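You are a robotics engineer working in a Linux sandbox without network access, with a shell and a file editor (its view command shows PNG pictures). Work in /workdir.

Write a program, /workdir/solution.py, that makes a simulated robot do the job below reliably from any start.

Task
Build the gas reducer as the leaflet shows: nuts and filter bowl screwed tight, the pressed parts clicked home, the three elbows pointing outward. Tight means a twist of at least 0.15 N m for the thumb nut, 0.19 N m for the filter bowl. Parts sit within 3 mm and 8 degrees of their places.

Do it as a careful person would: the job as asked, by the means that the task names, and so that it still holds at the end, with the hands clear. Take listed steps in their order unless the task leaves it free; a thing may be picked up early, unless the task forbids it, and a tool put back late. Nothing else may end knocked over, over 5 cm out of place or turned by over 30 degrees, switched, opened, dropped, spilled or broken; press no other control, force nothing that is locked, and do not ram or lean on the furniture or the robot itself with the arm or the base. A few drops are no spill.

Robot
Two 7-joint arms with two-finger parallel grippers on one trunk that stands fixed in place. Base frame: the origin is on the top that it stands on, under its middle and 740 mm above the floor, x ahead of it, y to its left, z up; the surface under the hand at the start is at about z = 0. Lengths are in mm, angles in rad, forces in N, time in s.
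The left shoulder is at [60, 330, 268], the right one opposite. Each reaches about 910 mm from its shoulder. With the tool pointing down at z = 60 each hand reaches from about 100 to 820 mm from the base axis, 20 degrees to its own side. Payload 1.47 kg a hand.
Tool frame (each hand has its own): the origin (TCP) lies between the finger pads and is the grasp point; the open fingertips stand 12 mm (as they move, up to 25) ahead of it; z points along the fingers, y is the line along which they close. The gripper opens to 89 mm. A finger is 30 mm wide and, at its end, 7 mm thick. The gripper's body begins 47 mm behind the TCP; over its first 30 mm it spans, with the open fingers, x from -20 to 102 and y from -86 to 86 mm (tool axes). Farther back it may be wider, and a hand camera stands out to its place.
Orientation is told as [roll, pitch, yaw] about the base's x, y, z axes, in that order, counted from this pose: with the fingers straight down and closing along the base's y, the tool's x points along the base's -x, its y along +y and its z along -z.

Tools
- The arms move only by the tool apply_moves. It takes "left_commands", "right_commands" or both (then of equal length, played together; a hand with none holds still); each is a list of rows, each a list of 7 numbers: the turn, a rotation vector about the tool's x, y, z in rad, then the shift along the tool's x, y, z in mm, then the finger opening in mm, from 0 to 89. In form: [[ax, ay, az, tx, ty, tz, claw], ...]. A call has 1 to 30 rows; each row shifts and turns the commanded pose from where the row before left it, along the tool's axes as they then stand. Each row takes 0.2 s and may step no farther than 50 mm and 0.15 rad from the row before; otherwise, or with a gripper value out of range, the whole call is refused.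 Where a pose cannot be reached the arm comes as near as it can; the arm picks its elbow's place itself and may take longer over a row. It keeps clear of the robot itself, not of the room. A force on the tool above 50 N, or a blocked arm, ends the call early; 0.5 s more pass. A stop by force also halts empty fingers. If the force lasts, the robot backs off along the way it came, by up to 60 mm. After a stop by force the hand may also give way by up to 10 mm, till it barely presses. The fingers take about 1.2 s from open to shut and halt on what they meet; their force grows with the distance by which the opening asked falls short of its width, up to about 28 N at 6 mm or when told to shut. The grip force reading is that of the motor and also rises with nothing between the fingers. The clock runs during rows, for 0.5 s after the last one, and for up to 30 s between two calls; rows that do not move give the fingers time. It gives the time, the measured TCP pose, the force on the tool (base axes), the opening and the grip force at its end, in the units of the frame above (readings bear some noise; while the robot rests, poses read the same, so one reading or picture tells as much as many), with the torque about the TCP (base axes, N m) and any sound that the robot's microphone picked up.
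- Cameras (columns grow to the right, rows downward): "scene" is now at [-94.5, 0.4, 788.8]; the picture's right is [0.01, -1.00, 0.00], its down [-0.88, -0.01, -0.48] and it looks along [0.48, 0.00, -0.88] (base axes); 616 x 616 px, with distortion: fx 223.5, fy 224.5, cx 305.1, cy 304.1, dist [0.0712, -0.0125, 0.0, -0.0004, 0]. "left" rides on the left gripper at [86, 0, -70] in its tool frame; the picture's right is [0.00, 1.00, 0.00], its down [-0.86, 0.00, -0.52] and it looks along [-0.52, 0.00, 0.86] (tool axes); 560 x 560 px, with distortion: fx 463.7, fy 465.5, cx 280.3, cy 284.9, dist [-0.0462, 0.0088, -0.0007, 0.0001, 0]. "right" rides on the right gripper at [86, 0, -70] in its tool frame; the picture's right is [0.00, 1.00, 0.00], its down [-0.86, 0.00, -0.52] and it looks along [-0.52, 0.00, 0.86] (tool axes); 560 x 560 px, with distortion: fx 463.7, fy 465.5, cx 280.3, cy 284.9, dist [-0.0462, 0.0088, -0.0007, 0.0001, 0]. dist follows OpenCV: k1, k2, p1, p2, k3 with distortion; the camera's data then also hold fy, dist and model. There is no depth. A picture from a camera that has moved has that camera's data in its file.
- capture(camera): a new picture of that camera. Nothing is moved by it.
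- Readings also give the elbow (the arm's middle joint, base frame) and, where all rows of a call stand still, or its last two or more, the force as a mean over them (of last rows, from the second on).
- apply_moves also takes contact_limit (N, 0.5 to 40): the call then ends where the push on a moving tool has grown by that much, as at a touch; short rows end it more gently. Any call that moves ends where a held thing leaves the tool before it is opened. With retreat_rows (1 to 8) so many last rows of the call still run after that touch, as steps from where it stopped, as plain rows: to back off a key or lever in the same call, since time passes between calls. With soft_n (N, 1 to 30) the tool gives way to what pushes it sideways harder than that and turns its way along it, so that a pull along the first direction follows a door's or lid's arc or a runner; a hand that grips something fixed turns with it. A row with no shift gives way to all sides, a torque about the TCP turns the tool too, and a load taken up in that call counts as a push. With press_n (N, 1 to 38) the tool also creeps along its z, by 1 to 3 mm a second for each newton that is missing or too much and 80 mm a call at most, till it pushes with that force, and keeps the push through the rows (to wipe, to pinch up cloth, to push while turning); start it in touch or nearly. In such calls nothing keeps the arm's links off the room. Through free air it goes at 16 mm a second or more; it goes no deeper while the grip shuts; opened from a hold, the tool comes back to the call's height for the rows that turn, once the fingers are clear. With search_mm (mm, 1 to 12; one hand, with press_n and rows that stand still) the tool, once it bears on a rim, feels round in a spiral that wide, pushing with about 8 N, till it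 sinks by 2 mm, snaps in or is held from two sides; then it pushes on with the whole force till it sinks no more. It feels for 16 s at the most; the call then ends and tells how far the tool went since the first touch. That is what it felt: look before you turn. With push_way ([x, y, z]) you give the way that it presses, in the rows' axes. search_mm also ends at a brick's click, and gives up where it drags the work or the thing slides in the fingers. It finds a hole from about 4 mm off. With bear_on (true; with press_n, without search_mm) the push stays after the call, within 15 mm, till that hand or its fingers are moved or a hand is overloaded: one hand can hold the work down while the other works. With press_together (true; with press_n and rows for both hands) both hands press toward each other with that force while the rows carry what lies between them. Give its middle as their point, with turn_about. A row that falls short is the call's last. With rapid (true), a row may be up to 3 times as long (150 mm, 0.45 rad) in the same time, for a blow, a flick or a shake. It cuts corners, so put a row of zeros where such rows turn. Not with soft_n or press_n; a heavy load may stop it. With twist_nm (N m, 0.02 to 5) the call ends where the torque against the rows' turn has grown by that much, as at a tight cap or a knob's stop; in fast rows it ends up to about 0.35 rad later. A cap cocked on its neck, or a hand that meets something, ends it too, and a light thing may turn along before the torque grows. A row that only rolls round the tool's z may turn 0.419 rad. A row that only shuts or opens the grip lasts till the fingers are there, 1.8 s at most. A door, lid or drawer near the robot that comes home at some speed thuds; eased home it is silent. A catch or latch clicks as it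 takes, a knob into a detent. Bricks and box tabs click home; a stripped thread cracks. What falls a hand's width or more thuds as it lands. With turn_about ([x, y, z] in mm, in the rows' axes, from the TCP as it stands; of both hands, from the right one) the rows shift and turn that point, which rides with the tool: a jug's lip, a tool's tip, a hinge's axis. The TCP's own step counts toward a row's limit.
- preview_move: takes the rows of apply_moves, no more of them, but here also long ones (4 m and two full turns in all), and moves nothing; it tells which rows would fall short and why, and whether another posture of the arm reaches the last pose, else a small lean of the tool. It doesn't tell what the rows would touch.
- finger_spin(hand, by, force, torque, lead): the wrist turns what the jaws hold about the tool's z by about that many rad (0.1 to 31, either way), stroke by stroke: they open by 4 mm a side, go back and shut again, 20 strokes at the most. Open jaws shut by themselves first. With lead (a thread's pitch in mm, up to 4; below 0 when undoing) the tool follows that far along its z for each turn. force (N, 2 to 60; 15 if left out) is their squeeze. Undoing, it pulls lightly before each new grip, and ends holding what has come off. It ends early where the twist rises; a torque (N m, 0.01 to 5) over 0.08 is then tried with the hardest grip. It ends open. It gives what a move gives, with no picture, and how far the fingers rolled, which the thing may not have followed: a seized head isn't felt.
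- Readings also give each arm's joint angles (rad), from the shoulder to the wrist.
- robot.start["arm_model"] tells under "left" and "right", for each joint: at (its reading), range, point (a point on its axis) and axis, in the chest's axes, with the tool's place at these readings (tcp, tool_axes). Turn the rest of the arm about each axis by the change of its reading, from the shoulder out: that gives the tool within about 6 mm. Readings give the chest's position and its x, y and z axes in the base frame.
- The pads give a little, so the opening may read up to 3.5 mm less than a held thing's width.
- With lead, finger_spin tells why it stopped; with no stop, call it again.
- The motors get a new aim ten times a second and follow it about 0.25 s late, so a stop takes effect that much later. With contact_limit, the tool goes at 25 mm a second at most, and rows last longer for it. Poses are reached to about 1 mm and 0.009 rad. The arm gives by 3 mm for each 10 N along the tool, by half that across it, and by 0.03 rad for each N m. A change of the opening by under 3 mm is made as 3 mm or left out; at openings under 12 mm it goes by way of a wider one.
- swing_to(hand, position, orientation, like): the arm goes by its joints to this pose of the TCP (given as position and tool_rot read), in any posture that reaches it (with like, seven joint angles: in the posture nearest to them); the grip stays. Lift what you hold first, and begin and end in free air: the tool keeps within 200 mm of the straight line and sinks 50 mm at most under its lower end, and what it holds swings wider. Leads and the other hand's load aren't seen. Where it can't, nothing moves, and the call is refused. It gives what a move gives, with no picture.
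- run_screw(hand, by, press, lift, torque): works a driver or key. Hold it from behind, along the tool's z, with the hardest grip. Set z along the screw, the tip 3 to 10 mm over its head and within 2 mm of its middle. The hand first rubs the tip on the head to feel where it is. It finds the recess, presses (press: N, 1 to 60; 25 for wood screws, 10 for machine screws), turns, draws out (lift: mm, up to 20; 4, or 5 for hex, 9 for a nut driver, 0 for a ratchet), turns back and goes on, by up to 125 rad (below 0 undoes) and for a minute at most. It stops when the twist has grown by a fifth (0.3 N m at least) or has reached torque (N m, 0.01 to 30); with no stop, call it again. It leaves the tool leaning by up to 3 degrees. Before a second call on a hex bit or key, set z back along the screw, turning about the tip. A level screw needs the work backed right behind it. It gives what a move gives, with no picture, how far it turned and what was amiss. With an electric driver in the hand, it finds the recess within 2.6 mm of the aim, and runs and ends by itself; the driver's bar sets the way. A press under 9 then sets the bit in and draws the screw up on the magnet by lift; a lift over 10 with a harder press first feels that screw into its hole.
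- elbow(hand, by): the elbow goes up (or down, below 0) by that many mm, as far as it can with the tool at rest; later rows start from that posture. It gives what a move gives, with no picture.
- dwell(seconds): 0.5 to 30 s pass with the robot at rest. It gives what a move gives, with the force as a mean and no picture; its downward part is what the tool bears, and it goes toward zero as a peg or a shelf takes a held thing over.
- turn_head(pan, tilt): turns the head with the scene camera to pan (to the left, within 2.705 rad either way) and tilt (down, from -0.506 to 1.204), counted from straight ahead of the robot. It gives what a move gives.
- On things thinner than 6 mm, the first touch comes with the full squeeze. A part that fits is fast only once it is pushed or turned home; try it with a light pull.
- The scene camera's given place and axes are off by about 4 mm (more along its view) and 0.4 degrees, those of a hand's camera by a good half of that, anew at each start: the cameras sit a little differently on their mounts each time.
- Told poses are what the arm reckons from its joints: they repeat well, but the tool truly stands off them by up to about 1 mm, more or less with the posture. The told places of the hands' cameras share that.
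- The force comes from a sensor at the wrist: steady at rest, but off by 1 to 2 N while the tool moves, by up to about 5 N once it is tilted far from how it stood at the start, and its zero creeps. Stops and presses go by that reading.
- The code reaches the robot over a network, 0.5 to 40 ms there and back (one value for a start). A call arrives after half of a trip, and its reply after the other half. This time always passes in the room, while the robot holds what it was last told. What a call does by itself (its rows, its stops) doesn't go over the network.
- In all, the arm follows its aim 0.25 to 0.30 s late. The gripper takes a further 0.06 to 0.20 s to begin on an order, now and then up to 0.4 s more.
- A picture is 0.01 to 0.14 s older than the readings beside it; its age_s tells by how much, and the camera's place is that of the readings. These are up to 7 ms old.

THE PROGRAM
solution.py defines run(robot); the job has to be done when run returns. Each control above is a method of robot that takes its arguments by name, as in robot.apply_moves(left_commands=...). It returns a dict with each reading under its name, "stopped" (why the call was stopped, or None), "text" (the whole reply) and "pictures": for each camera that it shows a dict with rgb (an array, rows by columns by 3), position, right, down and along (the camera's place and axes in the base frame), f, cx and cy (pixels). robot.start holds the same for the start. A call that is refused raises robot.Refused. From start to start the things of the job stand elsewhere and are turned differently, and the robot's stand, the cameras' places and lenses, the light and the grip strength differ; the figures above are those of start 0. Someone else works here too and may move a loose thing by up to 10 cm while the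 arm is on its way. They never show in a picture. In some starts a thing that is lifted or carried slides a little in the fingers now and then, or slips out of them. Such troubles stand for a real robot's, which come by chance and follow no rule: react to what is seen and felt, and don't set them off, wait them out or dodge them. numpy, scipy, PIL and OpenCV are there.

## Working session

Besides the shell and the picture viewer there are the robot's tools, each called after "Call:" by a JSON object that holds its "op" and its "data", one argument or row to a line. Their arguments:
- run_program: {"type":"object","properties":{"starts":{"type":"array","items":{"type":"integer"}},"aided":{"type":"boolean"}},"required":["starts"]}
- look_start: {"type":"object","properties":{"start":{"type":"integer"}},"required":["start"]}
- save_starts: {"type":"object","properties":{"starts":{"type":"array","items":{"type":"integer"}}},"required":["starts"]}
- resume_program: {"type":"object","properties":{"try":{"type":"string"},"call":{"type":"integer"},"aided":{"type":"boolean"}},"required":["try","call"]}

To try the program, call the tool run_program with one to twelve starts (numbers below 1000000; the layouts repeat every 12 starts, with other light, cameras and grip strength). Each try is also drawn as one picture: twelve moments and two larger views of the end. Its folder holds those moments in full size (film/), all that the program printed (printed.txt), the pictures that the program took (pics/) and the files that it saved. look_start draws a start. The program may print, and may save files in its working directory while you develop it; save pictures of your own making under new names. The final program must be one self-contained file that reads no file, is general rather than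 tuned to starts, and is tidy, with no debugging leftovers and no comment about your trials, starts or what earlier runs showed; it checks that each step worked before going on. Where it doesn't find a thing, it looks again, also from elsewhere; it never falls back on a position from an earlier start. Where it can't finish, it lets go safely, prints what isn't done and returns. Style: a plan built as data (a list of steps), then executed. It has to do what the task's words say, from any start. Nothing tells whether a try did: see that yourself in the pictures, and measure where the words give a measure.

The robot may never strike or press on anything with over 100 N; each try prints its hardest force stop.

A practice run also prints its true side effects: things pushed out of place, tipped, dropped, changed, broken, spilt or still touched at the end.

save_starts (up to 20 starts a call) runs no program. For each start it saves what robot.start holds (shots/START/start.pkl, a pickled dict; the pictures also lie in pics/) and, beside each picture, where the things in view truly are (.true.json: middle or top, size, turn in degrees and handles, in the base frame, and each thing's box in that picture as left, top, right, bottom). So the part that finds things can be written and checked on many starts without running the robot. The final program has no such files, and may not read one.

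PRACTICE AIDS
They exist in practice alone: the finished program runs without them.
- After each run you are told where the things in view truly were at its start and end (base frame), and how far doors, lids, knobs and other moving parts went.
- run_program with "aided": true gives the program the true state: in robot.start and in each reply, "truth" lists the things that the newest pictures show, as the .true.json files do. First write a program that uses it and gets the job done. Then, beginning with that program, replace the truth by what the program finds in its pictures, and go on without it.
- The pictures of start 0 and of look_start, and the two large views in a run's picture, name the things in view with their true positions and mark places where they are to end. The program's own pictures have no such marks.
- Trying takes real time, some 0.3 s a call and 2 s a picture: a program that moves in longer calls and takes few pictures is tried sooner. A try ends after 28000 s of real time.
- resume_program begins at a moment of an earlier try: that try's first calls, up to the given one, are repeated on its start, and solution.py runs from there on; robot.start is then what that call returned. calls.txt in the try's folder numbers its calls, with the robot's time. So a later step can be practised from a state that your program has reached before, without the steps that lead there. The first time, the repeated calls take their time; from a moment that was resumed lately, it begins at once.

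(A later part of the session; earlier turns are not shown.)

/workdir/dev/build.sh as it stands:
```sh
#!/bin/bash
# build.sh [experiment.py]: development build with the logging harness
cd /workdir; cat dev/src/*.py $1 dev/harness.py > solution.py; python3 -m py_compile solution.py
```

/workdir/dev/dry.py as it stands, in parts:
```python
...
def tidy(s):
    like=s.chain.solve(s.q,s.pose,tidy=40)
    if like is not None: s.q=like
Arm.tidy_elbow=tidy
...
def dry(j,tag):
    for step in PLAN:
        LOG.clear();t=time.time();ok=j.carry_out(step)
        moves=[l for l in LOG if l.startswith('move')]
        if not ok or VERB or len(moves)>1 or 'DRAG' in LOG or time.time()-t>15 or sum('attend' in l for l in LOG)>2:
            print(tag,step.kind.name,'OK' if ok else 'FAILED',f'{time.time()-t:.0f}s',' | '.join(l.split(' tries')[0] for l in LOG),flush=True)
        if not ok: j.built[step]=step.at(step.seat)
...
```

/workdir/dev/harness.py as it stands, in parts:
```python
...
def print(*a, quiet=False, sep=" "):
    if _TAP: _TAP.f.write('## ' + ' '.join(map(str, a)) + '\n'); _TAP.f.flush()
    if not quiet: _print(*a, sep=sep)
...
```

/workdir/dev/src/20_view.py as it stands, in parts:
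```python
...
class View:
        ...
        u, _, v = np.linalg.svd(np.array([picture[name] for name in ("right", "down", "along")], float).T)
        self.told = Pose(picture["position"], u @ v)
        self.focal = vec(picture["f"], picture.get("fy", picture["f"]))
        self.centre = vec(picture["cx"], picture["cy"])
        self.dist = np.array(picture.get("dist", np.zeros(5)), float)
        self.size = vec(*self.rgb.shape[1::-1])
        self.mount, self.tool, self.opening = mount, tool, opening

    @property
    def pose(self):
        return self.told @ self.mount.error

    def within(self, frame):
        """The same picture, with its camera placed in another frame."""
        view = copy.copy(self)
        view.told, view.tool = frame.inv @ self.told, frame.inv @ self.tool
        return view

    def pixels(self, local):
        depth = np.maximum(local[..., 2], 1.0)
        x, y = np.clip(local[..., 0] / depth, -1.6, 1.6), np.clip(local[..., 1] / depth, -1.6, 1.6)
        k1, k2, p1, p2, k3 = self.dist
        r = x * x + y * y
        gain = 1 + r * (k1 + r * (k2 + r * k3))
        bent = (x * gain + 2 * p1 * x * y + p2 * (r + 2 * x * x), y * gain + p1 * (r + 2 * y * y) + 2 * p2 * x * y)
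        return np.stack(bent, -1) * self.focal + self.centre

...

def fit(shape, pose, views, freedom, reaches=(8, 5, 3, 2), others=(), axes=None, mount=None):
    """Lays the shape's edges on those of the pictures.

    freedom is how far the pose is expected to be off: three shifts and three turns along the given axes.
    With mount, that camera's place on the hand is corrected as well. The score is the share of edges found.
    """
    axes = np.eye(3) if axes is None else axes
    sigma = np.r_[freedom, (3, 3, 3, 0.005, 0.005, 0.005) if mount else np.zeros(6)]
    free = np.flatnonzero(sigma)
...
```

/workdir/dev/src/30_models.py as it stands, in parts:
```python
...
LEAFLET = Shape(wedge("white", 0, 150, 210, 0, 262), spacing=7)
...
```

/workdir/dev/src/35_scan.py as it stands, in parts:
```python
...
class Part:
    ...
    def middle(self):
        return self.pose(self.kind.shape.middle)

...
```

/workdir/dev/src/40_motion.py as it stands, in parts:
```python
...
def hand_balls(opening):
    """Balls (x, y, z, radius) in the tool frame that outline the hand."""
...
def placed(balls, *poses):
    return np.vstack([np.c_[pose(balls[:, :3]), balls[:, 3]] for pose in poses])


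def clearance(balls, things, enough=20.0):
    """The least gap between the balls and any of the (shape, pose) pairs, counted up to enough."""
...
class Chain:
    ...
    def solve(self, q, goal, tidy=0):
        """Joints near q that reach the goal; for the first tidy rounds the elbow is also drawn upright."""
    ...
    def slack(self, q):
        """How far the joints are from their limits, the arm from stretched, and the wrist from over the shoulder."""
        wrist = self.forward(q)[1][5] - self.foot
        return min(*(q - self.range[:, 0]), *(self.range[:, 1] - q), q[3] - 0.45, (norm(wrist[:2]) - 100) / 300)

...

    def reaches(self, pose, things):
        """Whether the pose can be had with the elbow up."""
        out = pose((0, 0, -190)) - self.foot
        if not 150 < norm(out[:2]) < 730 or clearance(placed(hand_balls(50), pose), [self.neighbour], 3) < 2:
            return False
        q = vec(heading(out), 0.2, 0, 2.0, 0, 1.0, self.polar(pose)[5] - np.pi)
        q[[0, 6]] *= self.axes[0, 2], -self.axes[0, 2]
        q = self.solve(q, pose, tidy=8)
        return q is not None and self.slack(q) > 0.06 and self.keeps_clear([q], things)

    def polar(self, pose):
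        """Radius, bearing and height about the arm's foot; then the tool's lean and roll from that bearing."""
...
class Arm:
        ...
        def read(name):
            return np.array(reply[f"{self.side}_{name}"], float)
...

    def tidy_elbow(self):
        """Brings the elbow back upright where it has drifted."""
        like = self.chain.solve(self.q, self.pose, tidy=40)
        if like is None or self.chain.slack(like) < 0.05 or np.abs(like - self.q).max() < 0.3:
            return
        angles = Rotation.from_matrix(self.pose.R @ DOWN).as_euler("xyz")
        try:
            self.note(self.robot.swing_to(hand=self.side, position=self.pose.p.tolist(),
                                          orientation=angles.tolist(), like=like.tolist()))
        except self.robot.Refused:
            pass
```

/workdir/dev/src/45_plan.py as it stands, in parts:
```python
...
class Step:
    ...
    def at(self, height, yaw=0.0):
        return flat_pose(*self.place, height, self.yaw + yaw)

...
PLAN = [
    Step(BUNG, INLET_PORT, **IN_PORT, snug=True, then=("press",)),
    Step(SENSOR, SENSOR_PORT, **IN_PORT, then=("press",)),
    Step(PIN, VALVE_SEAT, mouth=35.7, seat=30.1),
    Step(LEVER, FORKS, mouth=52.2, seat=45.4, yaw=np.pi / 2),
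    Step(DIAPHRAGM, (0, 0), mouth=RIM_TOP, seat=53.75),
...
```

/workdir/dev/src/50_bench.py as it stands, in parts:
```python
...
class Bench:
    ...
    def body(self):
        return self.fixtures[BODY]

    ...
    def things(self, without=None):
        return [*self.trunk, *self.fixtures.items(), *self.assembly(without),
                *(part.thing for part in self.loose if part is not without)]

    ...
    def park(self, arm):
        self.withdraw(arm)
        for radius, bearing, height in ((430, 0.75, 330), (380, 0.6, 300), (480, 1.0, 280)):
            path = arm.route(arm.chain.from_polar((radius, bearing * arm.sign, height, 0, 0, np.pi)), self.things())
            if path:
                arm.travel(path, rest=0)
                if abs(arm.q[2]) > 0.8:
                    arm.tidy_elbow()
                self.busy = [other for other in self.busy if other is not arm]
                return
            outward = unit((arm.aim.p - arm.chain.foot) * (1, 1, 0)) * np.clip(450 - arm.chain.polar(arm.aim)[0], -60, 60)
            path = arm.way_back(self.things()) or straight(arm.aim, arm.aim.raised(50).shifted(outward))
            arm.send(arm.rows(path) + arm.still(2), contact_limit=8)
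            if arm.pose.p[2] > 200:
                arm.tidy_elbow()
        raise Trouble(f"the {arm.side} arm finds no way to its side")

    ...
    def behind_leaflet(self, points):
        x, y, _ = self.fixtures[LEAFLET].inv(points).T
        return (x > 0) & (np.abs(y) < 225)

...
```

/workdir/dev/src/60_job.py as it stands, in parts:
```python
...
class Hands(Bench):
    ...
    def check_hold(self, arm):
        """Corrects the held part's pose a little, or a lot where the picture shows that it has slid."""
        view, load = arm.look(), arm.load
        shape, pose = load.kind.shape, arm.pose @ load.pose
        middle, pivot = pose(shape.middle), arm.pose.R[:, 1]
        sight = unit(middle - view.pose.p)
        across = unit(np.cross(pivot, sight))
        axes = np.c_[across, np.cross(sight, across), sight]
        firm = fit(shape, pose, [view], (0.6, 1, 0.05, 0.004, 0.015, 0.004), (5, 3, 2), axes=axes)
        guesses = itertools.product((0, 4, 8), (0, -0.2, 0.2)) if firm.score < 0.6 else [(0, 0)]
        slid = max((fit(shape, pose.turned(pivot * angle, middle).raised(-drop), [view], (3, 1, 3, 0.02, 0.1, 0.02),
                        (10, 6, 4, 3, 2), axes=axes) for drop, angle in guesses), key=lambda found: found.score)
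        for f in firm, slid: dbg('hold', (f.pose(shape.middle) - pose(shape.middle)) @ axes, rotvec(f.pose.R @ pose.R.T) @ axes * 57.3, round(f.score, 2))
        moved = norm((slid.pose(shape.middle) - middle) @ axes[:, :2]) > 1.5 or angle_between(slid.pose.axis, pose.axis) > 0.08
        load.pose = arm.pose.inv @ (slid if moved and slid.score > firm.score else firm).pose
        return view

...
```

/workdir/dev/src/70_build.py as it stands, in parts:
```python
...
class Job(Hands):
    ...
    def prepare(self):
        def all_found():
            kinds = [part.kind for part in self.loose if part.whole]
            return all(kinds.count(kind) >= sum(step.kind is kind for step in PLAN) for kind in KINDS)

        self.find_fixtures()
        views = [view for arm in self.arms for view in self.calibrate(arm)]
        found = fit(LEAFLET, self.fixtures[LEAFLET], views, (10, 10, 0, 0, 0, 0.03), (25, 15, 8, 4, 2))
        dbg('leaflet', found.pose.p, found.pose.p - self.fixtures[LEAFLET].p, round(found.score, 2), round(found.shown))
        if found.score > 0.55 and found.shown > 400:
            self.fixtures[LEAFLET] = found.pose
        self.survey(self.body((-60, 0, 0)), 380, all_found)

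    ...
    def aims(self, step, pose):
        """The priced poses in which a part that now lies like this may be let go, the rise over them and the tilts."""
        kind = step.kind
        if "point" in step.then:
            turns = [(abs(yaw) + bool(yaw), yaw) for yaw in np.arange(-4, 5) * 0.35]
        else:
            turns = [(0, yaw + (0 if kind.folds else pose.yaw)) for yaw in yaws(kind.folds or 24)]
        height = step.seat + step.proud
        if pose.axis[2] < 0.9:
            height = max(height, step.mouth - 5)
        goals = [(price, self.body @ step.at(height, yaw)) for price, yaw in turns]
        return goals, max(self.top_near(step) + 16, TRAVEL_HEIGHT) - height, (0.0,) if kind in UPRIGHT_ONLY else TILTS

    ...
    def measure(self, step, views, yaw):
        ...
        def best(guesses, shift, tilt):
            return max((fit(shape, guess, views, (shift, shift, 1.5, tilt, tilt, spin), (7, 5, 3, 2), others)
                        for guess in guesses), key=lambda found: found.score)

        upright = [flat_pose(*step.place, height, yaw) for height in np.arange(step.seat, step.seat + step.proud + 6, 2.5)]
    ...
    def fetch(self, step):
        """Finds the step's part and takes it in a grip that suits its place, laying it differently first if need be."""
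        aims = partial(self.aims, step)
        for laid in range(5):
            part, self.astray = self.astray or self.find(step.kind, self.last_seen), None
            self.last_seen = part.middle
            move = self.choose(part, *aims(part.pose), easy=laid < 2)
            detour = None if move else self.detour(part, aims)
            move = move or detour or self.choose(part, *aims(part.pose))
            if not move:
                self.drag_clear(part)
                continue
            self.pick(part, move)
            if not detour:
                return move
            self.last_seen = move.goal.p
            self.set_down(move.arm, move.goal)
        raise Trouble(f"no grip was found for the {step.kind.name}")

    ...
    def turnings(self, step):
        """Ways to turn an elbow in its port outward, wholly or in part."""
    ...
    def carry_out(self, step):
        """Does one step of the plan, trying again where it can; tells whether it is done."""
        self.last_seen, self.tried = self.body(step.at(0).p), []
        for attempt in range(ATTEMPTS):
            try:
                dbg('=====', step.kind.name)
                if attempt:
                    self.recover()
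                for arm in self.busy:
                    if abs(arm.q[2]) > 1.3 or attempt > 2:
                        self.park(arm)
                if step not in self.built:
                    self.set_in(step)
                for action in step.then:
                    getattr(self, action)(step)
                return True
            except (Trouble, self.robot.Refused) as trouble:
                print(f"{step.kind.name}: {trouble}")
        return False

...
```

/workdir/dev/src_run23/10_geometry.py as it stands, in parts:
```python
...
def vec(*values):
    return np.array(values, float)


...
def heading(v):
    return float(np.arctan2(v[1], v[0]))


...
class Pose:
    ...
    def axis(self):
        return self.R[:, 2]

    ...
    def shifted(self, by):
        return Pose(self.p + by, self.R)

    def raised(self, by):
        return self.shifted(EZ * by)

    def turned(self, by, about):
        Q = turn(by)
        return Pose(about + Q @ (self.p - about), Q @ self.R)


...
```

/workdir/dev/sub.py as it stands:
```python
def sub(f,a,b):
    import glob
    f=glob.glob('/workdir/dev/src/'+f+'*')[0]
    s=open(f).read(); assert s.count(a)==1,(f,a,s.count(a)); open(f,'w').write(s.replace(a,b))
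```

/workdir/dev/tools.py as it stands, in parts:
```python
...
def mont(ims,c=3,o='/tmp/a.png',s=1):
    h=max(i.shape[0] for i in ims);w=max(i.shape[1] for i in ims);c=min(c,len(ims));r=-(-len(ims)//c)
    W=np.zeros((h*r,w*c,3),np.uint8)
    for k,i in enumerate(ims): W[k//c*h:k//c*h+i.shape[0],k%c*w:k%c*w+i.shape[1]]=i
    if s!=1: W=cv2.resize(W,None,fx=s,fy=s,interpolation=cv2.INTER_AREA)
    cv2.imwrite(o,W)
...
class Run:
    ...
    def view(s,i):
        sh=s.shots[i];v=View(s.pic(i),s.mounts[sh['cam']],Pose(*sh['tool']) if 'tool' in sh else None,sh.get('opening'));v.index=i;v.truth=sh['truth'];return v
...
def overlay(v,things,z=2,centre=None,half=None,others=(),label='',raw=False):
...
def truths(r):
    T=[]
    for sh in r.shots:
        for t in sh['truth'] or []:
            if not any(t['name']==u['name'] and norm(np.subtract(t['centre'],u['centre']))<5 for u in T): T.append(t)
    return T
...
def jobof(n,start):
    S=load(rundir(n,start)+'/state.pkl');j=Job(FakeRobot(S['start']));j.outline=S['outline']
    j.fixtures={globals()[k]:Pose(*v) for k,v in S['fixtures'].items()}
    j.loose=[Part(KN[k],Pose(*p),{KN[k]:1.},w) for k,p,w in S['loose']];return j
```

```bash
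cd /workdir && cat > /tmp/p1.py <<'EOF'
exec(open('/workdir/dev/sub.py').read())
sub('40','''    def reaches(self, pose, things):
        """Whether the pose can be had with the elbow up."""
''','''    def upright(self, pose):
        """The joints that give the pose with the elbow up, if any do."""
        q = vec(heading(pose((0, 0, -190)) - self.foot), 0.2, 0, 2.0, 0, 1.0, self.polar(pose)[5] - np.pi)
        q[[0, 6]] *= self.axes[0, 2], -self.axes[0, 2]
        return self.solve(q, pose, tidy=8)

    def reaches(self, pose, things):
''')
sub('40','''        q = vec(heading(out), 0.2, 0, 2.0, 0, 1.0, self.polar(pose)[5] - np.pi)
        q[[0, 6]] *= self.axes[0, 2], -self.axes[0, 2]
        q = self.solve(q, pose, tidy=8)
        return q is not''','''        q = self.upright(pose)
        return q is not''')
sub('40','''    def tidy_elbow(self):
        """Brings the elbow back upright where it has drifted."""
        like = self.chain.solve(self.q, self.pose, tidy=40)
        if like is None or self.chain.slack(like) < 0.05 or np.abs(like - self.q).max() < 0.3:
            return
''','''    @property
    def drift(self):
        """How far the shoulder's joints have strayed from the posture with the elbow up."""
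        like = self.chain.upright(self.pose)
        return 0.0 if like is None else np.abs(like - self.q)[:3].max()

    def tidy_elbow(self):
        like = self.chain.upright(self.pose)
        if self.drift < 0.8 or self.chain.slack(like) < 0.05:
            return
''')
sub('50','''                if abs(arm.q[2]) > 0.8:
                    arm.tidy_elbow()
''','''                arm.tidy_elbow()
''')
sub('70','''                    if abs(arm.q[2]) > 1.3 or attempt > 2:
''','''                    if arm.drift > 1.3 or attempt > 2:
''')
sub('70','''            self.last_seen = part.middle
            move = self.choose''','''            self.last_seen = part.middle
            for arm in self.busy:
                if arm.drift > 1.3:
                    self.park(arm)
            move = self.choose''')
sub('70','np.arange(-4, 5) * 0.35','np.arange(-3, 4) * 0.35')
s=open('dev/dry.py').read()
s=s.replace('''    like=s.chain.solve(s.q,s.pose,tidy=40)
    if like is not None: s.q=like''','''    if s.drift>=.8: s.q=s.chain.upright(s.pose)''')
open('dev/dry.py','w').write(s)
EOF
python3 /tmp/p1.py && (timeout 560 python3 dev/dry.py 23:31 > /tmp/d31.txt 2>&1 & timeout 560 python3 dev/dry.py 23:32 > /tmp/d32.txt 2>&1; wait); cut -c1-600 /tmp/d31.txt /tmp/d32.txt
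```

```text
23:31 inlet bung OK 13s no move 0 | move right yaw -2.68 tilt -0.3 open 31.5 to [453. -62.   9.] yaw -2.36 | move right yaw -2.36 tilt 1.08 open 31.5 to [417. 119.  37.] yaw -3.67 | attend right open 0 price 0.0 room 12.0
23:31 ring magnet OK 10s no move 0 | move right yaw -3.4 tilt -0.45 open 28.7 to [165. 105.   0.] yaw -2.36 | move right yaw -1.05 tilt 0.0 open 34.7 to [345. 187.  65.] yaw -1.05
23:32 thumb nut OK 5s no move 0 | move left yaw -4.19 tilt -0.45 open 34.1 to [165. 100.   0.] yaw -4.19 | move right yaw -1.83 tilt 0.0 open 34.1 to [307. 161.  72.] yaw -1.83 | attend right open 29 price 0.0 room 4.3
23:32 filter bowl OK 34s no move 0 | no move 0 | no move 0 | DRAG | no move 0 | no move 0 | no move 0 | DRAG | no move 0 | move left yaw -1.56 tilt 0.0 open 51.5 to [ 470. -110.   19.] yaw -3.14 | move left yaw -3.14 tilt 0.95 open 51.5 to [346. 287.  37.] yaw -3.14 | attend left open 46 price 0.0 room 5.6
23:32 gas elbow OK 36s no move 0 | no move 0 | no move 0 | no move 0 | DRAG | no move 0 | move left yaw -1.52 tilt 0.8 open 26.2 to [ 448. -126.    9.] yaw -4.58 | move left yaw -4.58 tilt 0.95 open 32.2 to [274. 200.  37.] yaw 1.05 | attend right open 25 price 1.0 room 4.6 | attend right open 0 price 0.0 room 9.6
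23:32 water elbow OK 6s no move 0 | move right yaw -1.64 tilt 0.45 open 53.3 to [ 457. -126.    9.] yaw -1.49 | move left yaw -4.63 tilt 0.95 open 53.3 to [368. 120.  37.] yaw -3.14 | attend left open 0 price 0.0 room 19.2
```

```bash
cd /workdir && (timeout 575 python3 dev/dry.py 23:24 23:25 23:27 23:29 > /tmp/dA.txt 2>&1 & timeout 575 python3 dev/dry.py 23:30 23:33 23:34 23:35 > /tmp/dB.txt 2>&1; wait); cut -c1-420 /tmp/dA.txt /tmp/dB.txt
```

```text
23:24 valve pin OK 6s no move 0 | move right yaw -3.4 tilt -0.3 open 25.7 to [165. 145.   0.] yaw -2.88 | move right yaw -2.88 tilt 0.0 open 25.7 to [345.  17.  30.] yaw -1.57
23:24 thumb nut OK 4s no move 0 | move right yaw -3.93 tilt -0.6 open 34.1 to [ 165. -100.    0.] yaw -3.4 | move left yaw -4.19 tilt 0.0 open 34.1 to [384. -39.  71.] yaw -4.19 | attend left open 29 price 0.0 room 4.3
23:24 filter bowl OK 14s no move 0 | move right yaw -0.26 tilt 0.0 open 51.5 to [165. 135.  19.] yaw -1.57 | move left yaw -4.71 tilt -0.6 open 51.5 to [345.  87.  36.] yaw -4.71 | attend left open 46 price 0.0 room 11.1
23:24 water elbow OK 6s no move 0 | move right yaw -2.74 tilt 0.3 open 53.3 to [146. 113.   9.] yaw -3.84 | move right yaw -0.7 tilt 0.8 open 53.3 to [367. -80.  36.] yaw -3.14 | attend right open 0 price 0.0 room 19.1
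23:25 cover OK 2s no move 0 | move left yaw -2.36 tilt -0.3 open 51.4 to [445. 555.   0.] yaw -2.36 | move left yaw -3.93 tilt 0.0 open 51.4 to [345. 200.  60.] yaw -3.93
23:25 thumb nut OK 3s no move 0 | move right yaw -2.88 tilt -0.45 open 34.1 to [410. -40.   0.] yaw -2.36 | move left yaw -3.67 tilt 0.0 open 34.1 to [306. 239.  72.] yaw -3.66 | attend left open 29 price 0.0 room 4.3
23:25 gas elbow OK 6s no move 0 | move right yaw -1.68 tilt -0.45 open 53.3 to [ 499. -217.    9.] yaw -3.8 | move left yaw -3.8 tilt 0.95 open 53.3 to [273. 200.  36.] yaw 1.22 | attend right open 25 price 0.0 room 5.3 | attend right open 0 price 0.0 room 15.4
23:27 inlet bung OK 13s no move 0 | move right yaw -3.88 tilt 0.0 open 31.5 to [ 488. -253.    9.] yaw -3.93 | move left yaw -3.93 tilt 0.95 open 31.5 to [417. 119.  36.] yaw -2.35 | attend left open 0 price 0.0 room 11.0
23:29 inlet bung OK 13s no move 0 | move right yaw -3.49 tilt 0.0 open 31.5 to [387. -70.   9.] yaw -3.14 | move left yaw -3.14 tilt 0.95 open 31.5 to [417. 119.  36.] yaw -1.84 | attend left open 0 price 0.0 room 11.0
23:29 temperature sensor OK 10s no move 0 | move left yaw 0.88 tilt 0.0 open 48.8 to [ 165. -122.    9.] yaw -0.0 | move left yaw 1.57 tilt 0.95 open 29.6 to [417.  83.  36.] yaw -4.45 | attend left open 0 price 0.0 room 16.9
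23:29 water elbow OK 5s no move 0 | move right yaw -2.83 tilt 0.3 open 53.3 to [ 492. -295.    9.] yaw -1.49 | move right yaw -4.63 tilt 1.08 open 53.3 to [367.  21.  36.] yaw -3.15 | attend right open 0 price 0.0 room 19.2
23:29 water elbow OK 5s no move 0 | move right yaw -2.56 tilt -0.3 open 53.3 to [ 483. -260.    9.] yaw -2.27 | move right yaw -2.27 tilt 1.08 open 53.3 to [323.  21.  36.] yaw -3.15 | attend right open 0 price 0.0 room 19.2
23:30 valve lever OK 8s no move 0 | move right yaw -4.34 tilt -0.45 open 24.2 to [ 480. -184.    0.] yaw -4.71 | move right yaw -1.57 tilt 0.0 open 24.2 to [346. -12.  46.] yaw -1.57
23:30 gas elbow OK 8s no move 3 | move right yaw -1.51 tilt 0.6 open 53.3 to [447. 269.   9.] yaw -2.23 | move left yaw -2.23 tilt 0.8 open 53.3 to [274.  -0.  36.] yaw 1.22 | attend left open 25 price 0.0 room 5.3 | attend left open 0 price 0.0 room 14.1
23:30 water elbow OK 5s no move 0 | no move 0 | no move 0 | DRAG | move right yaw -4.0 tilt 0.8 open 53.3 to [367. -80.  36.] yaw -3.14 | attend right open 0 price 0.0 room 19.2
23:33 inlet bung OK 13s no move 0 | no move 0 | no move 0 | DRAG | move left yaw 1.3 tilt 0.95 open 31.5 to [417. 119.  36.] yaw -2.37 | attend left open 0 price 0.0 room 11.0
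23:33 temperature sensor OK 9s no move 0 | move right yaw -1.92 tilt 0.0 open 29.6 to [ 445. -227.    9.] yaw -1.57 | move left yaw 1.57 tilt 0.95 open 29.6 to [417.  83.  36.] yaw -4.45 | attend left open 0 price 0.0 room 16.9
23:33 filter bowl OK 12s no move 0 | move right yaw -0.59 tilt 0.0 open 51.5 to [ 463. -263.   19.] yaw -3.93 | move left yaw -3.93 tilt 0.95 open 51.5 to [345. 187.  37.] yaw -3.4 | attend left open 46 price 0.0 room 7.3
23:33 water elbow OK 6s no move 0 | no move 0 | no move 0 | DRAG | move right yaw -0.18 tilt 0.8 open 47.3 to [367.  20.  36.] yaw -3.14 | attend right open 0 price 0.0 room 19.2
23:34 thumb nut OK 5s no move 0 | move right yaw -2.09 tilt -0.45 open 34.1 to [ 165. -114.    0.] yaw -2.09 | move left yaw -4.45 tilt 0.0 open 34.1 to [307. -88.  72.] yaw -4.45 | attend left open 29 price 0.0 room 4.3
23:34 adjuster cap OK 6s no move 0 | move right yaw -3.14 tilt -0.3 open 34.7 to [ 165. -114.    0.] yaw -2.62 | move left yaw -4.19 tilt 0.0 open 34.7 to [346. -49. 106.] yaw -4.19 | attend left open 0 price 0.0 room 3.9
23:34 filter bowl OK 12s no move 0 | move left yaw -0.96 tilt 0.0 open 51.5 to [498. 288.  19.] yaw -2.36 | move right yaw -2.36 tilt 0.8 open 51.5 to [346.  38.  37.] yaw -3.4 | attend right open 46 price 0.0 room 5.6
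23:34 gas elbow OK 7s no move 1 | move right yaw -4.55 tilt -0.45 open 53.3 to [ 163. -134.    9.] yaw -2.23 | move left yaw 0.91 tilt 0.8 open 53.3 to [274. -50.  37.] yaw 1.22 | attend left open 25 price 0.0 room 5.3 | attend left open 0 price 0.0 room 11.3
23:34 water elbow OK 18s no move 0 | no move 0 | no move 0 | DRAG | no move 0 | no move 0 | no move 0 | DRAG | no move 0 | move right yaw -4.59 tilt -0.6 open 53.3 to [258. 216.   9.] yaw -1.49 | move right yaw -1.49 tilt 0.95 open 53.3 to [ 368. -129.   37.] yaw -3.14 | attend right open 0 price 0.0 room 19.2
23:35 filter bowl OK 12s no move 0 | move left yaw -2.9 tilt -0.3 open 51.5 to [463. 368.  19.] yaw -2.36 | move left yaw -2.36 tilt 0.6 open 51.5 to [345. 188.  37.] yaw -2.88 | attend left open 46 price 0.0 room 5.6
23:35 water elbow OK 5s no move 0 | move right yaw -3.84 tilt -0.6 open 53.3 to [ 464. -247.    9.] yaw -3.84 | move right yaw -3.84 tilt 1.08 open 53.3 to [324.  20.  36.] yaw -3.14 | attend right open 0 price 0.0 room 19.2
```

```bash
cd /workdir && cat > /tmp/t.py <<'EOF'
exec(open('/workdir/dev/tools.py').read())
for s in (32,33):
    j=jobof(23,s)
    print(s,{n:(j.fixtures[globals()[n]].p.round(),round(j.fixtures[globals()[n]].yaw,2)) for n in('BODY','BLOCK','LEAFLET')})
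    for p in j.loose: print('  ',p.kind.name,p.middle.round(),p.pose.axis.round(1),round(clearance(placed(p.kind.shape.balls,p.pose),j.things(p),99)))
EOF
python3 /tmp/t.py
```

```text
32 {'BODY': (array([346., 200.,   1.]), -0.0), 'BLOCK': (array([266., -50.,   0.]), -0.0), 'LEAFLET': (array([528., 150.,   0.]), 0.0)}
   diaphragm [217. 477.  11.] [0. 0. 1.] 66
   valve lever [177. 360.   4.] [0. 0. 1.] 25
   water elbow [181. 194.   8.] [0.1 1.  0. ] 44
   gas elbow [ 484. -227.    8.] [-1.  0.  0.] 70
   adjuster cap [ 409. -154.    7.] [0. 0. 1.] 36
   thumb nut [ 362. -123.    7.] [0. 0. 1.] 28
   thumb nut [377. -77.   7.] [0. 0. 1.] 28
   cover [417. 519.  26.] [0. 0. 1.] 37
   main spring [215. 627.  15.] [0. 0. 1.] 99
   spring seat [358. 420.   7.] [0. 0. 1.] 37
   filter element [463. 291.  13.] [0. 0. 1.] 14
   thumb nut [359.  12.   7.] [0. 0. 1.] 31
   ring magnet [399. 367.   5.] [0. 0. 1.] 36
   valve pin [478. 210.   7.] [0. 0. 1.] 34
   water elbow [142. -77.   8.] [ 1.  -0.1  0. ] 56
   inlet bung [216. 122.   9.] [ 0.6 -0.8  0. ] 25
   temperature sensor [125. 154.   9.] [ 0.2 -1.  -0. ] 43
   thumb nut [ 63. 163.   7.] [0. 0. 1.] 43
   filter bowl [556. 484.  19.] [-0.  1. -0.] 66
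   filter bowl [528. 257.  19.] [ 0. -1. -0.] 1
   gas elbow [522. 340.  24.] [ 0.1 -0.7 -0.7] 1
33 {'BODY': (array([345., 100.,   1.]), 0.0), 'BLOCK': (array([ 257., -157.,    0.]), -0.05), 'LEAFLET': (array([518.,  80.,   0.]), 0.01)}
   cover [450. 483.  26.] [0. 0. 1.] 99
   main spring [146. 109.  15.] [0. 0. 1.] 58
   spring seat [191. 257.   7.] [0. 0. 1.] 59
   ring magnet [210. 157.   5.] [0. 0. 1.] 33
   filter element [269. 300.  13.] [0. 0. 1.] 65
   filter bowl [470.  -1.  19.] [ 0.8 -0.6 -0. ] 5
   water elbow [453. -87.   8.] [ 0.2 -1.   0. ] 45
   valve lever [387. 261.   4.] [0. 0. 1.] 18
   temperature sensor [388. -47.   9.] [ 0.3  0.9 -0. ] 18
   thumb nut [475.  98.   7.] [0. 0. 1.] 28
   valve pin [344. 345.   7.] [0. 0. 1.] 66
   diaphragm [182. 464.  11.] [0. 0. 1.] 74
   water elbow [327. -23.   8.] [ 1.  -0.2  0. ] 0
   thumb nut [ 361. -108.    7.] [0. 0. 1.] 39
   inlet bung [ 316. -224.    9.] [0.3 1.  0. ] 3
   gas elbow [ 193. -317.    8.] [ 0.4 -0.9  0. ] 36
   thumb nut [  29. -135.    7.] [0. 0. 1.] 77
   adjuster cap [149.   7.   7.] [0. 0. 1.] 79
   thumb nut [ 512. -314.    7.] [0. 0. 1.] 99
```

```bash
cd /workdir && for s in 24 25 27 29 30 31 32 33 34 35; do echo $s $(grep -E '^## (fixture|leaflet)' runs/023_start$s/log.txt | cut -c4-80 | tr '\n' '|'); done; grep '^##' runs/023_start32/log.txt | grep -E 'seen' | cut -c1-250 | head -12; grep '^##' runs/023_start33/log.txt | sed -n '14,40p' | cut -c1-200; cat runs/023_start32/printed.txt; ls runs/023_start32
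```

```text
24 fixture [344.65 2.91 0. ] 0.0 0.76|fixture [530.99 -59.09 0. ] 0.02 0.94|fixture [ 265.46 -246.63 0. ] 0.0 0.96|leaflet [527.24 -59.01 0. ] [-3.81 3.06 0. ] 0.96 1380|
25 fixture [350.26 201.17 0. ] 0.0 0.78|fixture [535.14 199.35 0. ] -0.06 0.87|fixture [270.27 -48.5 0. ] 0.0 0.99|leaflet [526.55 198.37 0. ] [-3.33 0.14 0. ] 0.93 1451|
27 fixture [342.41 103.53 0. ] 0.0 0.7|fixture [525.81 69.98 0. ] 0.04 0.85|fixture [ 262.32 -146.49 0. ] 0.0 0.98|leaflet [523.84 71.88 0. ] [-4.79 5.29 0. ] 0.94 1563|
29 fixture [350.91 99.82 0. ] -0.0 0.72|fixture [503.38 61.67 0. ] 0.09 0.76|fixture [ 269.21 -151.93 0. ] -0.0 0.95|leaflet [486.61 58.41 0. ] [-11.11 -3.67 0. ] 0.85 2039|
30 fixture [347.25 -0.74 0. ] 0.0 0.74|fixture [546.1 -58.09 0. ] 0.02 0.85|fixture [ 266.96 -251.36 0. ] -0.0 0.92|leaflet [539.08 -48.08 0. ] [-5.41 9.61 0. ] 0.91 1293|
31 fixture [343.75 98.66 0. ] 0.01 0.76|fixture [512.27 87.62 0. ] 0.04 0.73|fixture [ 266.29 -147.04 0. ] 0.0 0.96|leaflet [520.8 89.86 0. ] [7.02 0.93 0. ] 0.75 1592|
32 fixture [349.21 201.81 0. ] 0.0 0.68|fixture [531.68 151.75 0. ] 0.0 0.77|fixture [267.63 -49.8 0. ] -0.0 0.98|leaflet [520.89 136.31 0. ] [ -7.22 -13.29 0. ] 0.44 1441|
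33 fixture [347.19 98.37 0. ] -0.0 0.71|fixture [520.22 74.61 0. ] -0.0 0.94|fixture [ 257.42 -155.56 0. ] -0.06 0.98|leaflet [518.17 80.36 0. ] [-0.3 4.08 0. ] 0.87 1657|
34 fixture [346.43 -47.79 0. ] -0.0 0.75|fixture [541.22 -96.86 0. ] -0.03 0.92|fixture [ 279.95 -306.52 0. ] 0.02 0.75|leaflet [539.11 -98.68 0. ] [-1.55 -0.2 0. ] 0.69 1227|
35 fixture [353.38 97.8 0. ] 0.0 0.69|fixture [552.85 45.01 0. ] -0.01 0.74|fixture [ 273.07 -152.17 0. ] -0.0 0.98|leaflet [538.75 53.14 0. ] [-6. 5.8 0. ] 0.85 1485|
## seen filter bowl[528. 257.]-0? water elbow[142. -78.]0 temperature sensor[126. 154.]-0 adjuster cap[ 408. -155.]1 inlet bung[217. 123.]0 thumb nut[ 64. 163.]1 thumb nut[ 362. -124.]1 thumb nut[376. -78.]1 thumb nut[361.  10.]1 valve pin[480. 211.]
## seen cover[418. 518.]1 diaphragm[217. 478.]1 filter bowl[557. 483.]-0? main spring[217. 628.]1 water elbow[181. 197.]0? valve lever[176. 361.]1? spring seat[358. 418.]1 ring magnet[398. 366.]1 filter element[472. 285.]0? valve pin[479. 210.]1?
## seen cover[417. 519.]1? filter bowl[556. 484.]-0 gas elbow[522. 340.]-1? ring magnet[398. 366.]1
## seen water elbow[182. 197.]0 inlet bung[216. 122.]0 temperature sensor[125. 154.]-0 thumb nut[ 63. 163.]1 ring magnet[399. 366.]1? ring magnet[148. -67.]0?
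## seen diaphragm[216. 478.]1 cover[416. 519.]1? main spring[217. 627.]1 spring seat[357. 419.]1 valve lever[176. 361.]1?
## seen gas elbow[ 482. -227.]0? adjuster cap[ 407. -154.]1 thumb nut[360.  12.]1 thumb nut[ 362. -122.]1 thumb nut[376. -77.]1
## seen water elbow[142. -77.]0 thumb nut[361.  11.]1?
## seen filter bowl[557. 485.]-0? cover[425. 496.]-1? spring seat[358. 420.]1 filter element[463. 291.]1 thumb nut[359.  12.]1 thumb nut[374. -77.]1? ring magnet[399. 367.]1 valve pin[478. 210.]1
## seen cover[417. 519.]1 filter bowl[554. 484.]-0? main spring[215. 627.]1
## seen gas elbow[ 484. -227.]0 adjuster cap[ 409. -154.]1 thumb nut[ 362. -123.]1 thumb nut[377. -77.]1
## seen diaphragm[217. 477.]1 main spring[217. 627.]1? valve lever[177. 360.]1 water elbow[181. 194.]0
## seen water elbow[182. 198.]0 inlet bung[216. 124.]0 temperature sensor[126. 154.]-0 thumb nut[ 64. 164.]1
## seen diaphragm[182. 464.]1 spring seat[191. 257.]1 filter element[269. 301.]1 filter element[419. 522.]0?
## seen filter bowl[470.  -1.]-0 water elbow[453. -87.]0 valve lever[387. 261.]1 temperature sensor[388. -47.]-0 thumb nut[475.  98.]1 water elbow[328. -22.]0? valve pin[344. 345.]1
## seen main spring[146. 109.]1 diaphragm[182. 463.]1? spring seat[191. 257.]1 ring magnet[210. 157.]1 filter element[269. 300.]1
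## seen cover[450. 483.]1
## ===== inlet bung
## seen inlet bung[ 316. -223.]0 water elbow[453. -87.]0 temperature sensor[387. -49.]-0 thumb nut[ 360. -109.]1 ring magnet[329. -27.]1
## no move 0
## no move 0
## no move 0
## there [-0.68 -0.86  0.  ] 0.66 0.92
## seen inlet bung[ 331. -225.]0 gas elbow[ 194. -317.]0? thumb nut[ 361. -109.]1?
## move left yaw 1.34 tilt 0.95 open 25.5 to [417. 119.  36.] yaw -2.33 tries 1 price 11.9 effort 0.1 sprawl 0.5 0.04
## there [-0.59 -0.12  0.  ] 0.72 0.84
## there [0.01 0.22 0.  ] 0.86 0.69
## between [ 330.71 -224.59    8.29] up [-1.    0.01  0.  ] off [ 0.05  0.58 -0.44]
## width 0.1
## hold [-0.17  0.24  0.  ] [ 0.   -0.26 -0.  ] 0.85
## hold [-0.2   0.25  0.17] [ 0.01 -0.44 -0.03] 0.86
## body [344.44  99.3    0.37] -0.0005 0.73 3968
## touch True [ 0.47 -0.35  5.97]
## pushed 5 [ 0.53 -0.4   5.77] [1.3 0.8 4.8] 0
## pushed 10 [ 0.37 -0.33  4.31] [1.5 0.  9.7] 0
## pushed 15 [ 0.37 -0.22  2.85] [ 1.9 -0.9 14.1] 0
## pushed 20 [ 0.36 -0.14 -1.29] [ 1.6 -1.7 19.6] 1
## relaxed [ 0.35 -0.12 -1.33] [ 3.4 -0.2  0.1]
## body [344.86  99.26   0.77] -0.0002 0.75 4755
## measure 1 [-0.03 -0.05  0.13] [0.42 0.52] yaw -133.3 0.81 352
valve lever: the valve lever cannot be reached from above
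valve lever: the valve lever cannot be reached from above
valve lever: the valve lever cannot be reached from above
valve lever: the valve lever cannot be reached from above
valve lever: the valve lever cannot be reached from above
Not done: valve lever, diaphragm, main spring, spring seat, cover, thumb nut, thumb nut, thumb nut, thumb nut, adjuster cap, filter element, ring magnet, filter bowl, gas elbow, water elbow, water elbow
real 587s, in calls 372s, pictures 40
calls.txt
film
film.png
log.txt
pics
printed.txt
shots.pkl
solution.py
state.pkl
```

```bash
cd /workdir && cat > /tmp/t.py <<'EOF'
exec(open('/workdir/dev/tools.py').read())
r=Run(23,32);j=jobof(23,32)
print([(i,s['cam'],s.get('by')) for i,s in enumerate(r.shots)][:20])
print([t for t in truths(r) if 'leaf' in t['name']])
ims=[overlay(r.view(i),[(LEAFLET,j.fixtures[LEAFLET])],z=1,label=str(i)) for i in (0,1,2,3,4,5,6,7,8,9)]
mont(ims,4,s=.7)
EOF
python3 /tmp/t.py
```

```text
[(0, 'scene', None), (1, 'left', 'watch'), (2, 'left', 'watch'), (3, 'left', 'watch'), (4, 'right', 'watch'), (5, 'right', 'watch'), (6, 'right', 'watch'), (7, 'right', 'watch'), (8, 'left', 'watch'), (9, 'left', 'watch'), (10, 'left', 'watch'), (11, 'left', 'watch'), (12, 'left', 'watch'), (13, 'left', 'watch'), (14, 'left', 'watch'), (15, 'left', 'watch'), (16, 'left', 'watch'), (17, 'left', 'watch'), (18, 'left', 'watch'), (19, 'right', 'pick')]
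[]
```

View /tmp/a.png

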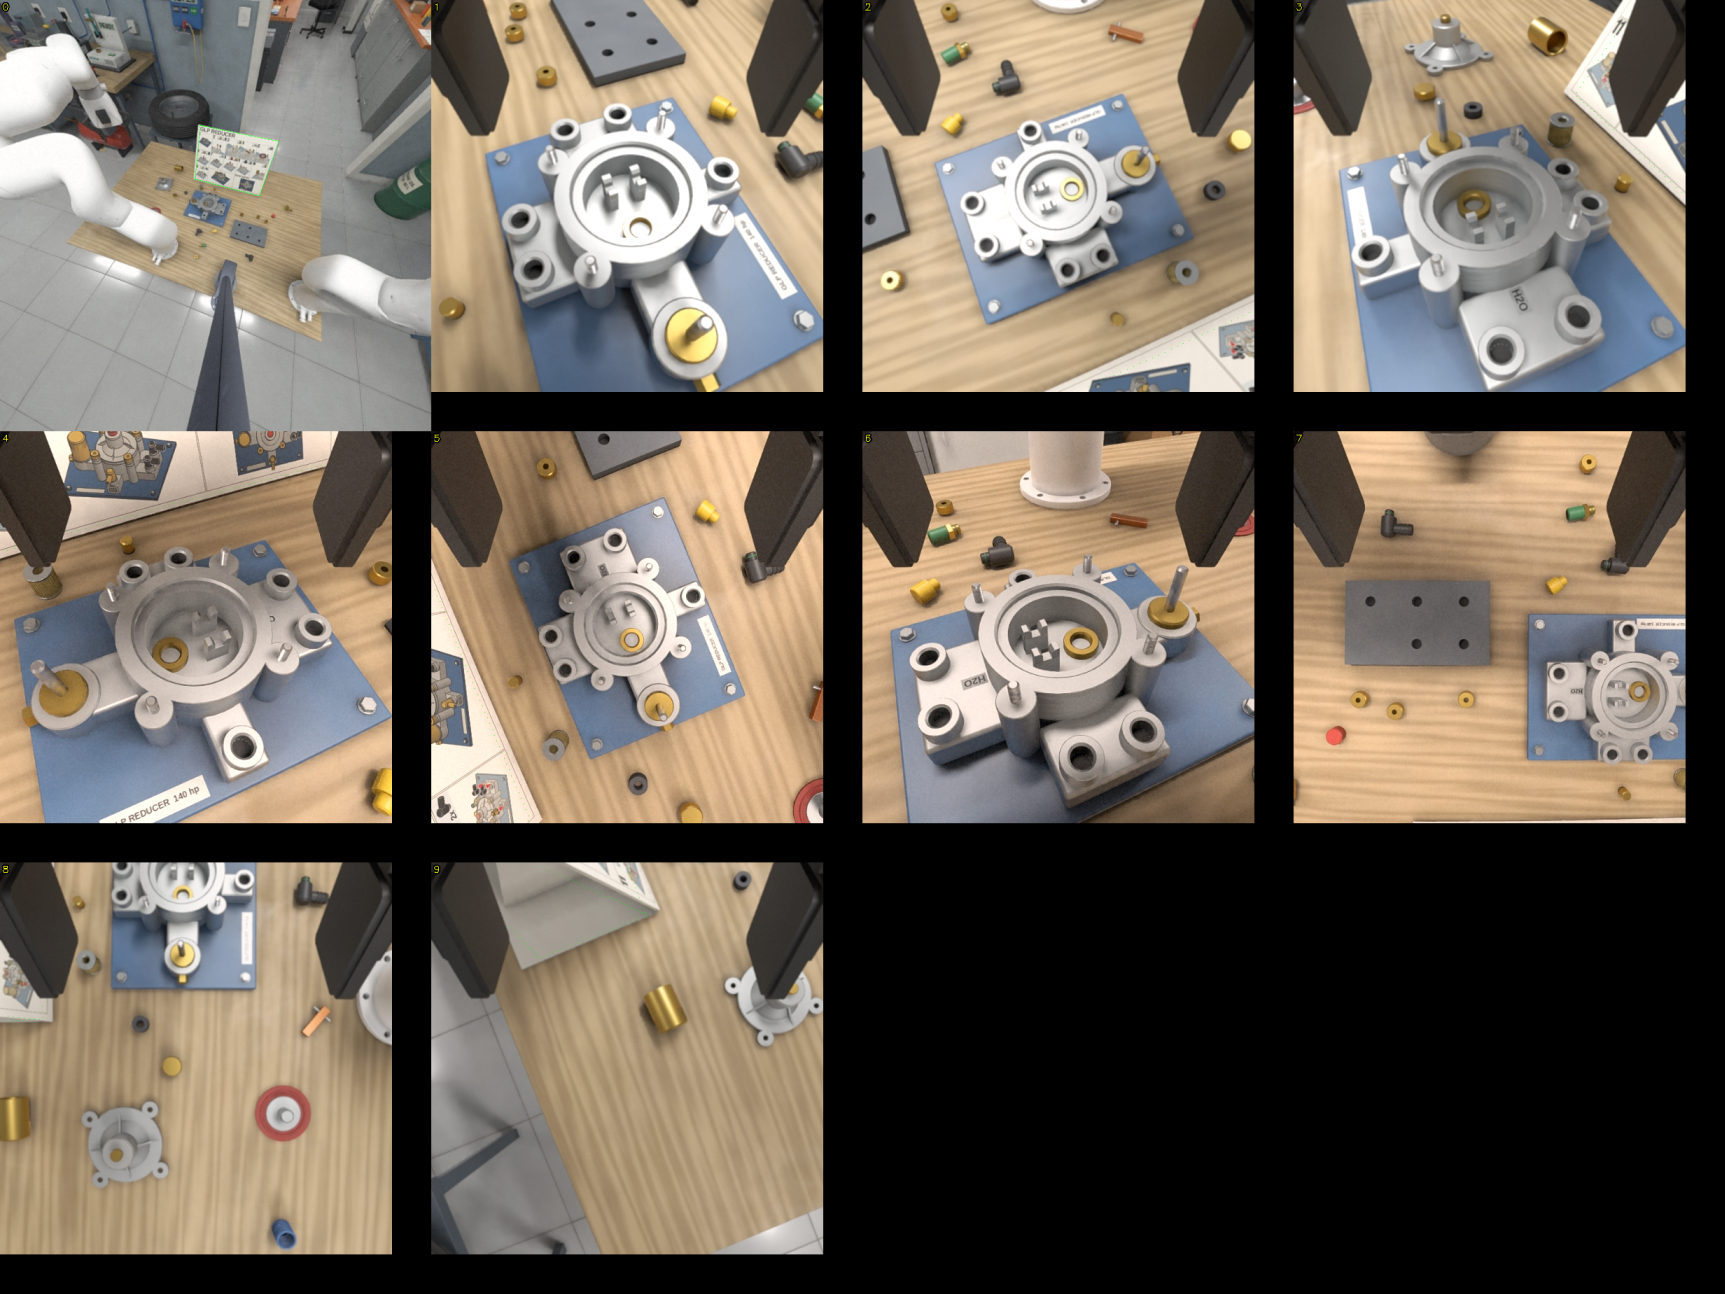

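```bash
cd /workdir && cat > /tmp/t.py <<'EOF'
exec(open('/workdir/dev/tools.py').read())
for s in (32,34,31,29,24):
    r=Run(23,s);j=jobof(23,s)
    views=[r.view(i) for i in range(1,7)]
    t=time.time()
    out=[]
    for dx,dy in itertools.product((-8,8),(-12,12)):
        f=fit(LEAFLET,j.fixtures[LEAFLET].shifted((dx,dy,0)),views,(10,10,0,0,0,.03),(25,15,8,4,2))
        out.append((f.pose.p[:2].round(),round(f.pose.yaw,3),round(f.score,2),round(f.shown)))
    print(s,j.fixtures[LEAFLET].p,*out,round(time.time()-t,1),sep='\n   ')
EOF
python3 /tmp/t.py
```

```text
32
   [528.11 149.6    0.  ]
   (array([521., 139.]), 0.027, 0.44, 1461)
   (array([520., 158.]), 0.027, 0.53, 1507)
   (array([522., 121.]), 0.017, 0.47, 1362)
   (array([522., 143.]), 0.011, 0.49, 1408)
   0.2
34
   [539.11 -98.68   0.  ]
   (array([539., -99.]), -0.016, 0.68, 1227)
   (array([539., -99.]), -0.016, 0.68, 1227)
   (array([ 539., -115.]), -0.012, 0.59, 1251)
   (array([539., -99.]), -0.013, 0.67, 1227)
   0.2
31
   [520.8   89.86   0.  ]
   (array([521.,  90.]), 0.038, 0.75, 1592)
   (array([521.,  90.]), 0.038, 0.75, 1592)
   (array([521.,  79.]), 0.038, 0.72, 1585)
   (array([521.,  90.]), 0.038, 0.75, 1592)
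   0.2
29
   [486.61  58.41   0.  ]
   (array([487.,  58.]), 0.094, 0.85, 2039)
   (array([487.,  58.]), 0.094, 0.85, 2039)
   (array([488.,  48.]), 0.094, 0.83, 2058)
   (array([487.,  58.]), 0.094, 0.85, 2039)
   0.2
24
   [527.24 -59.01   0.  ]
   (array([527., -59.]), 0.013, 0.96, 1380)
   (array([527., -59.]), 0.013, 0.96, 1380)
   (array([527., -78.]), 0.013, 0.89, 1401)
   (array([527., -59.]), 0.013, 0.96, 1380)
   0.2
```

```bash
cd /workdir && cat > /tmp/p1.py <<'EOF'
exec(open('/workdir/dev/sub.py').read())
sub('70','''        found = fit(LEAFLET, self.fixtures[LEAFLET], views, (10, 10, 0, 0, 0, 0.03), (25, 15, 8, 4, 2))
''','''        guesses = [self.fixtures[LEAFLET].shifted((x, y, 0)) for x in (-8, 4) for y in (-12, 0, 12)]
        found = best_fit(fit(LEAFLET, guess, views, (10, 10, 0, 0, 0, 0.03), (25, 15, 8, 4, 2)) for guess in guesses)
''')
sub('70','found.score > 0.55 and found.shown > 400','found.score > 0.42 and found.shown > 400')
sub('50','return (x > 0) & (np.abs(y) < 225)','return (x > -5) & (np.abs(y) < 225)')
sub('20','''def fit(shape, pose, views,''','''def best_fit(fits):
    return max(fits, key=lambda found: found.score)


def fit(shape, pose, views,''')
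sub('60','''        slid = max((fit(shape, pose.turned(pivot * angle, middle).raised(-drop), [view], (3, 1, 3, 0.02, 0.1, 0.02),
                        (10, 6, 4, 3, 2), axes=axes) for drop, angle in guesses), key=lambda found: found.score)
''','''        slid = best_fit(fit(shape, pose.turned(pivot * angle, middle).raised(-drop), [view],
                            (3, 1, 3, 0.02, 0.1, 0.02), (10, 6, 4, 3, 2), axes=axes) for drop, angle in guesses)
''')
sub('70','''            return max((fit(shape, guess, views, (shift, shift, 1.5, tilt, tilt, spin), (7, 5, 3, 2), others)
                        for guess in guesses), key=lambda found: found.score)
''','''            return best_fit(fit(shape, guess, views, (shift, shift, 1.5, tilt, tilt, spin), (7, 5, 3, 2), others)
                            for guess in guesses)
''')
EOF
python3 /tmp/p1.py; cat > /tmp/t.py <<'EOF'
exec(open('/workdir/dev/tools.py').read())
j=jobof(23,24);j.loose=[]
for k in (-3,-2,-1):
    j.built={s:s.at(s.seat) for s in PLAN[:k]};step=PLAN[k];out=[]
    for e in np.arange(-1.8,1.81,.15):
        j.built[step]=step.at(step.seat+1.5,e);things=j.things(step);best=-9
        for sw in j.turnings(step):
            tools=[j.body@t for t in sw.tools];b=hand_balls(round(sw.opening))
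            best=max(best,clearance(placed(b,*tools,tools[0].raised(8),tools[0].raised(20),tools[0].raised(45)),things,6))
        out.append(f'{e:.2f}:{best:.0f}')
    print(step.kind.name,*out)
EOF
python3 /tmp/t.py
```

```text
gas elbow -1.80:-2 -1.65:-1 -1.50:-1 -1.35:0 -1.20:2 -1.05:5 -0.90:6 -0.75:6 -0.60:6 -0.45:6 -0.30:6 -0.15:6 -0.00:6 0.15:6 0.30:6 0.45:6 0.60:6 0.75:6 0.90:6 1.05:5 1.20:2 1.35:0 1.50:-1 1.65:-1 1.80:-2
water elbow -1.80:6 -1.65:6 -1.50:6 -1.35:6 -1.20:6 -1.05:6 -0.90:6 -0.75:6 -0.60:6 -0.45:6 -0.30:6 -0.15:6 -0.00:6 0.15:6 0.30:6 0.45:6 0.60:6 0.75:6 0.90:6 1.05:6 1.20:6 1.35:6 1.50:6 1.65:6 1.80:6
water elbow -1.80:6 -1.65:6 -1.50:6 -1.35:6 -1.20:6 -1.05:6 -0.90:6 -0.75:6 -0.60:6 -0.45:6 -0.30:6 -0.15:6 -0.00:6 0.15:6 0.30:6 0.45:6 0.60:6 0.75:6 0.90:6 1.05:6 1.20:6 1.35:6 1.50:6 1.65:6 1.80:6
```

```bash
cd /workdir && python3 -c "
exec(open('/workdir/dev/sub.py').read())
sub('70','np.arange(-3, 4) * 0.35','np.arange(-3, 4) / 3')
" && dev/build.sh
```

```text
(no output)
```

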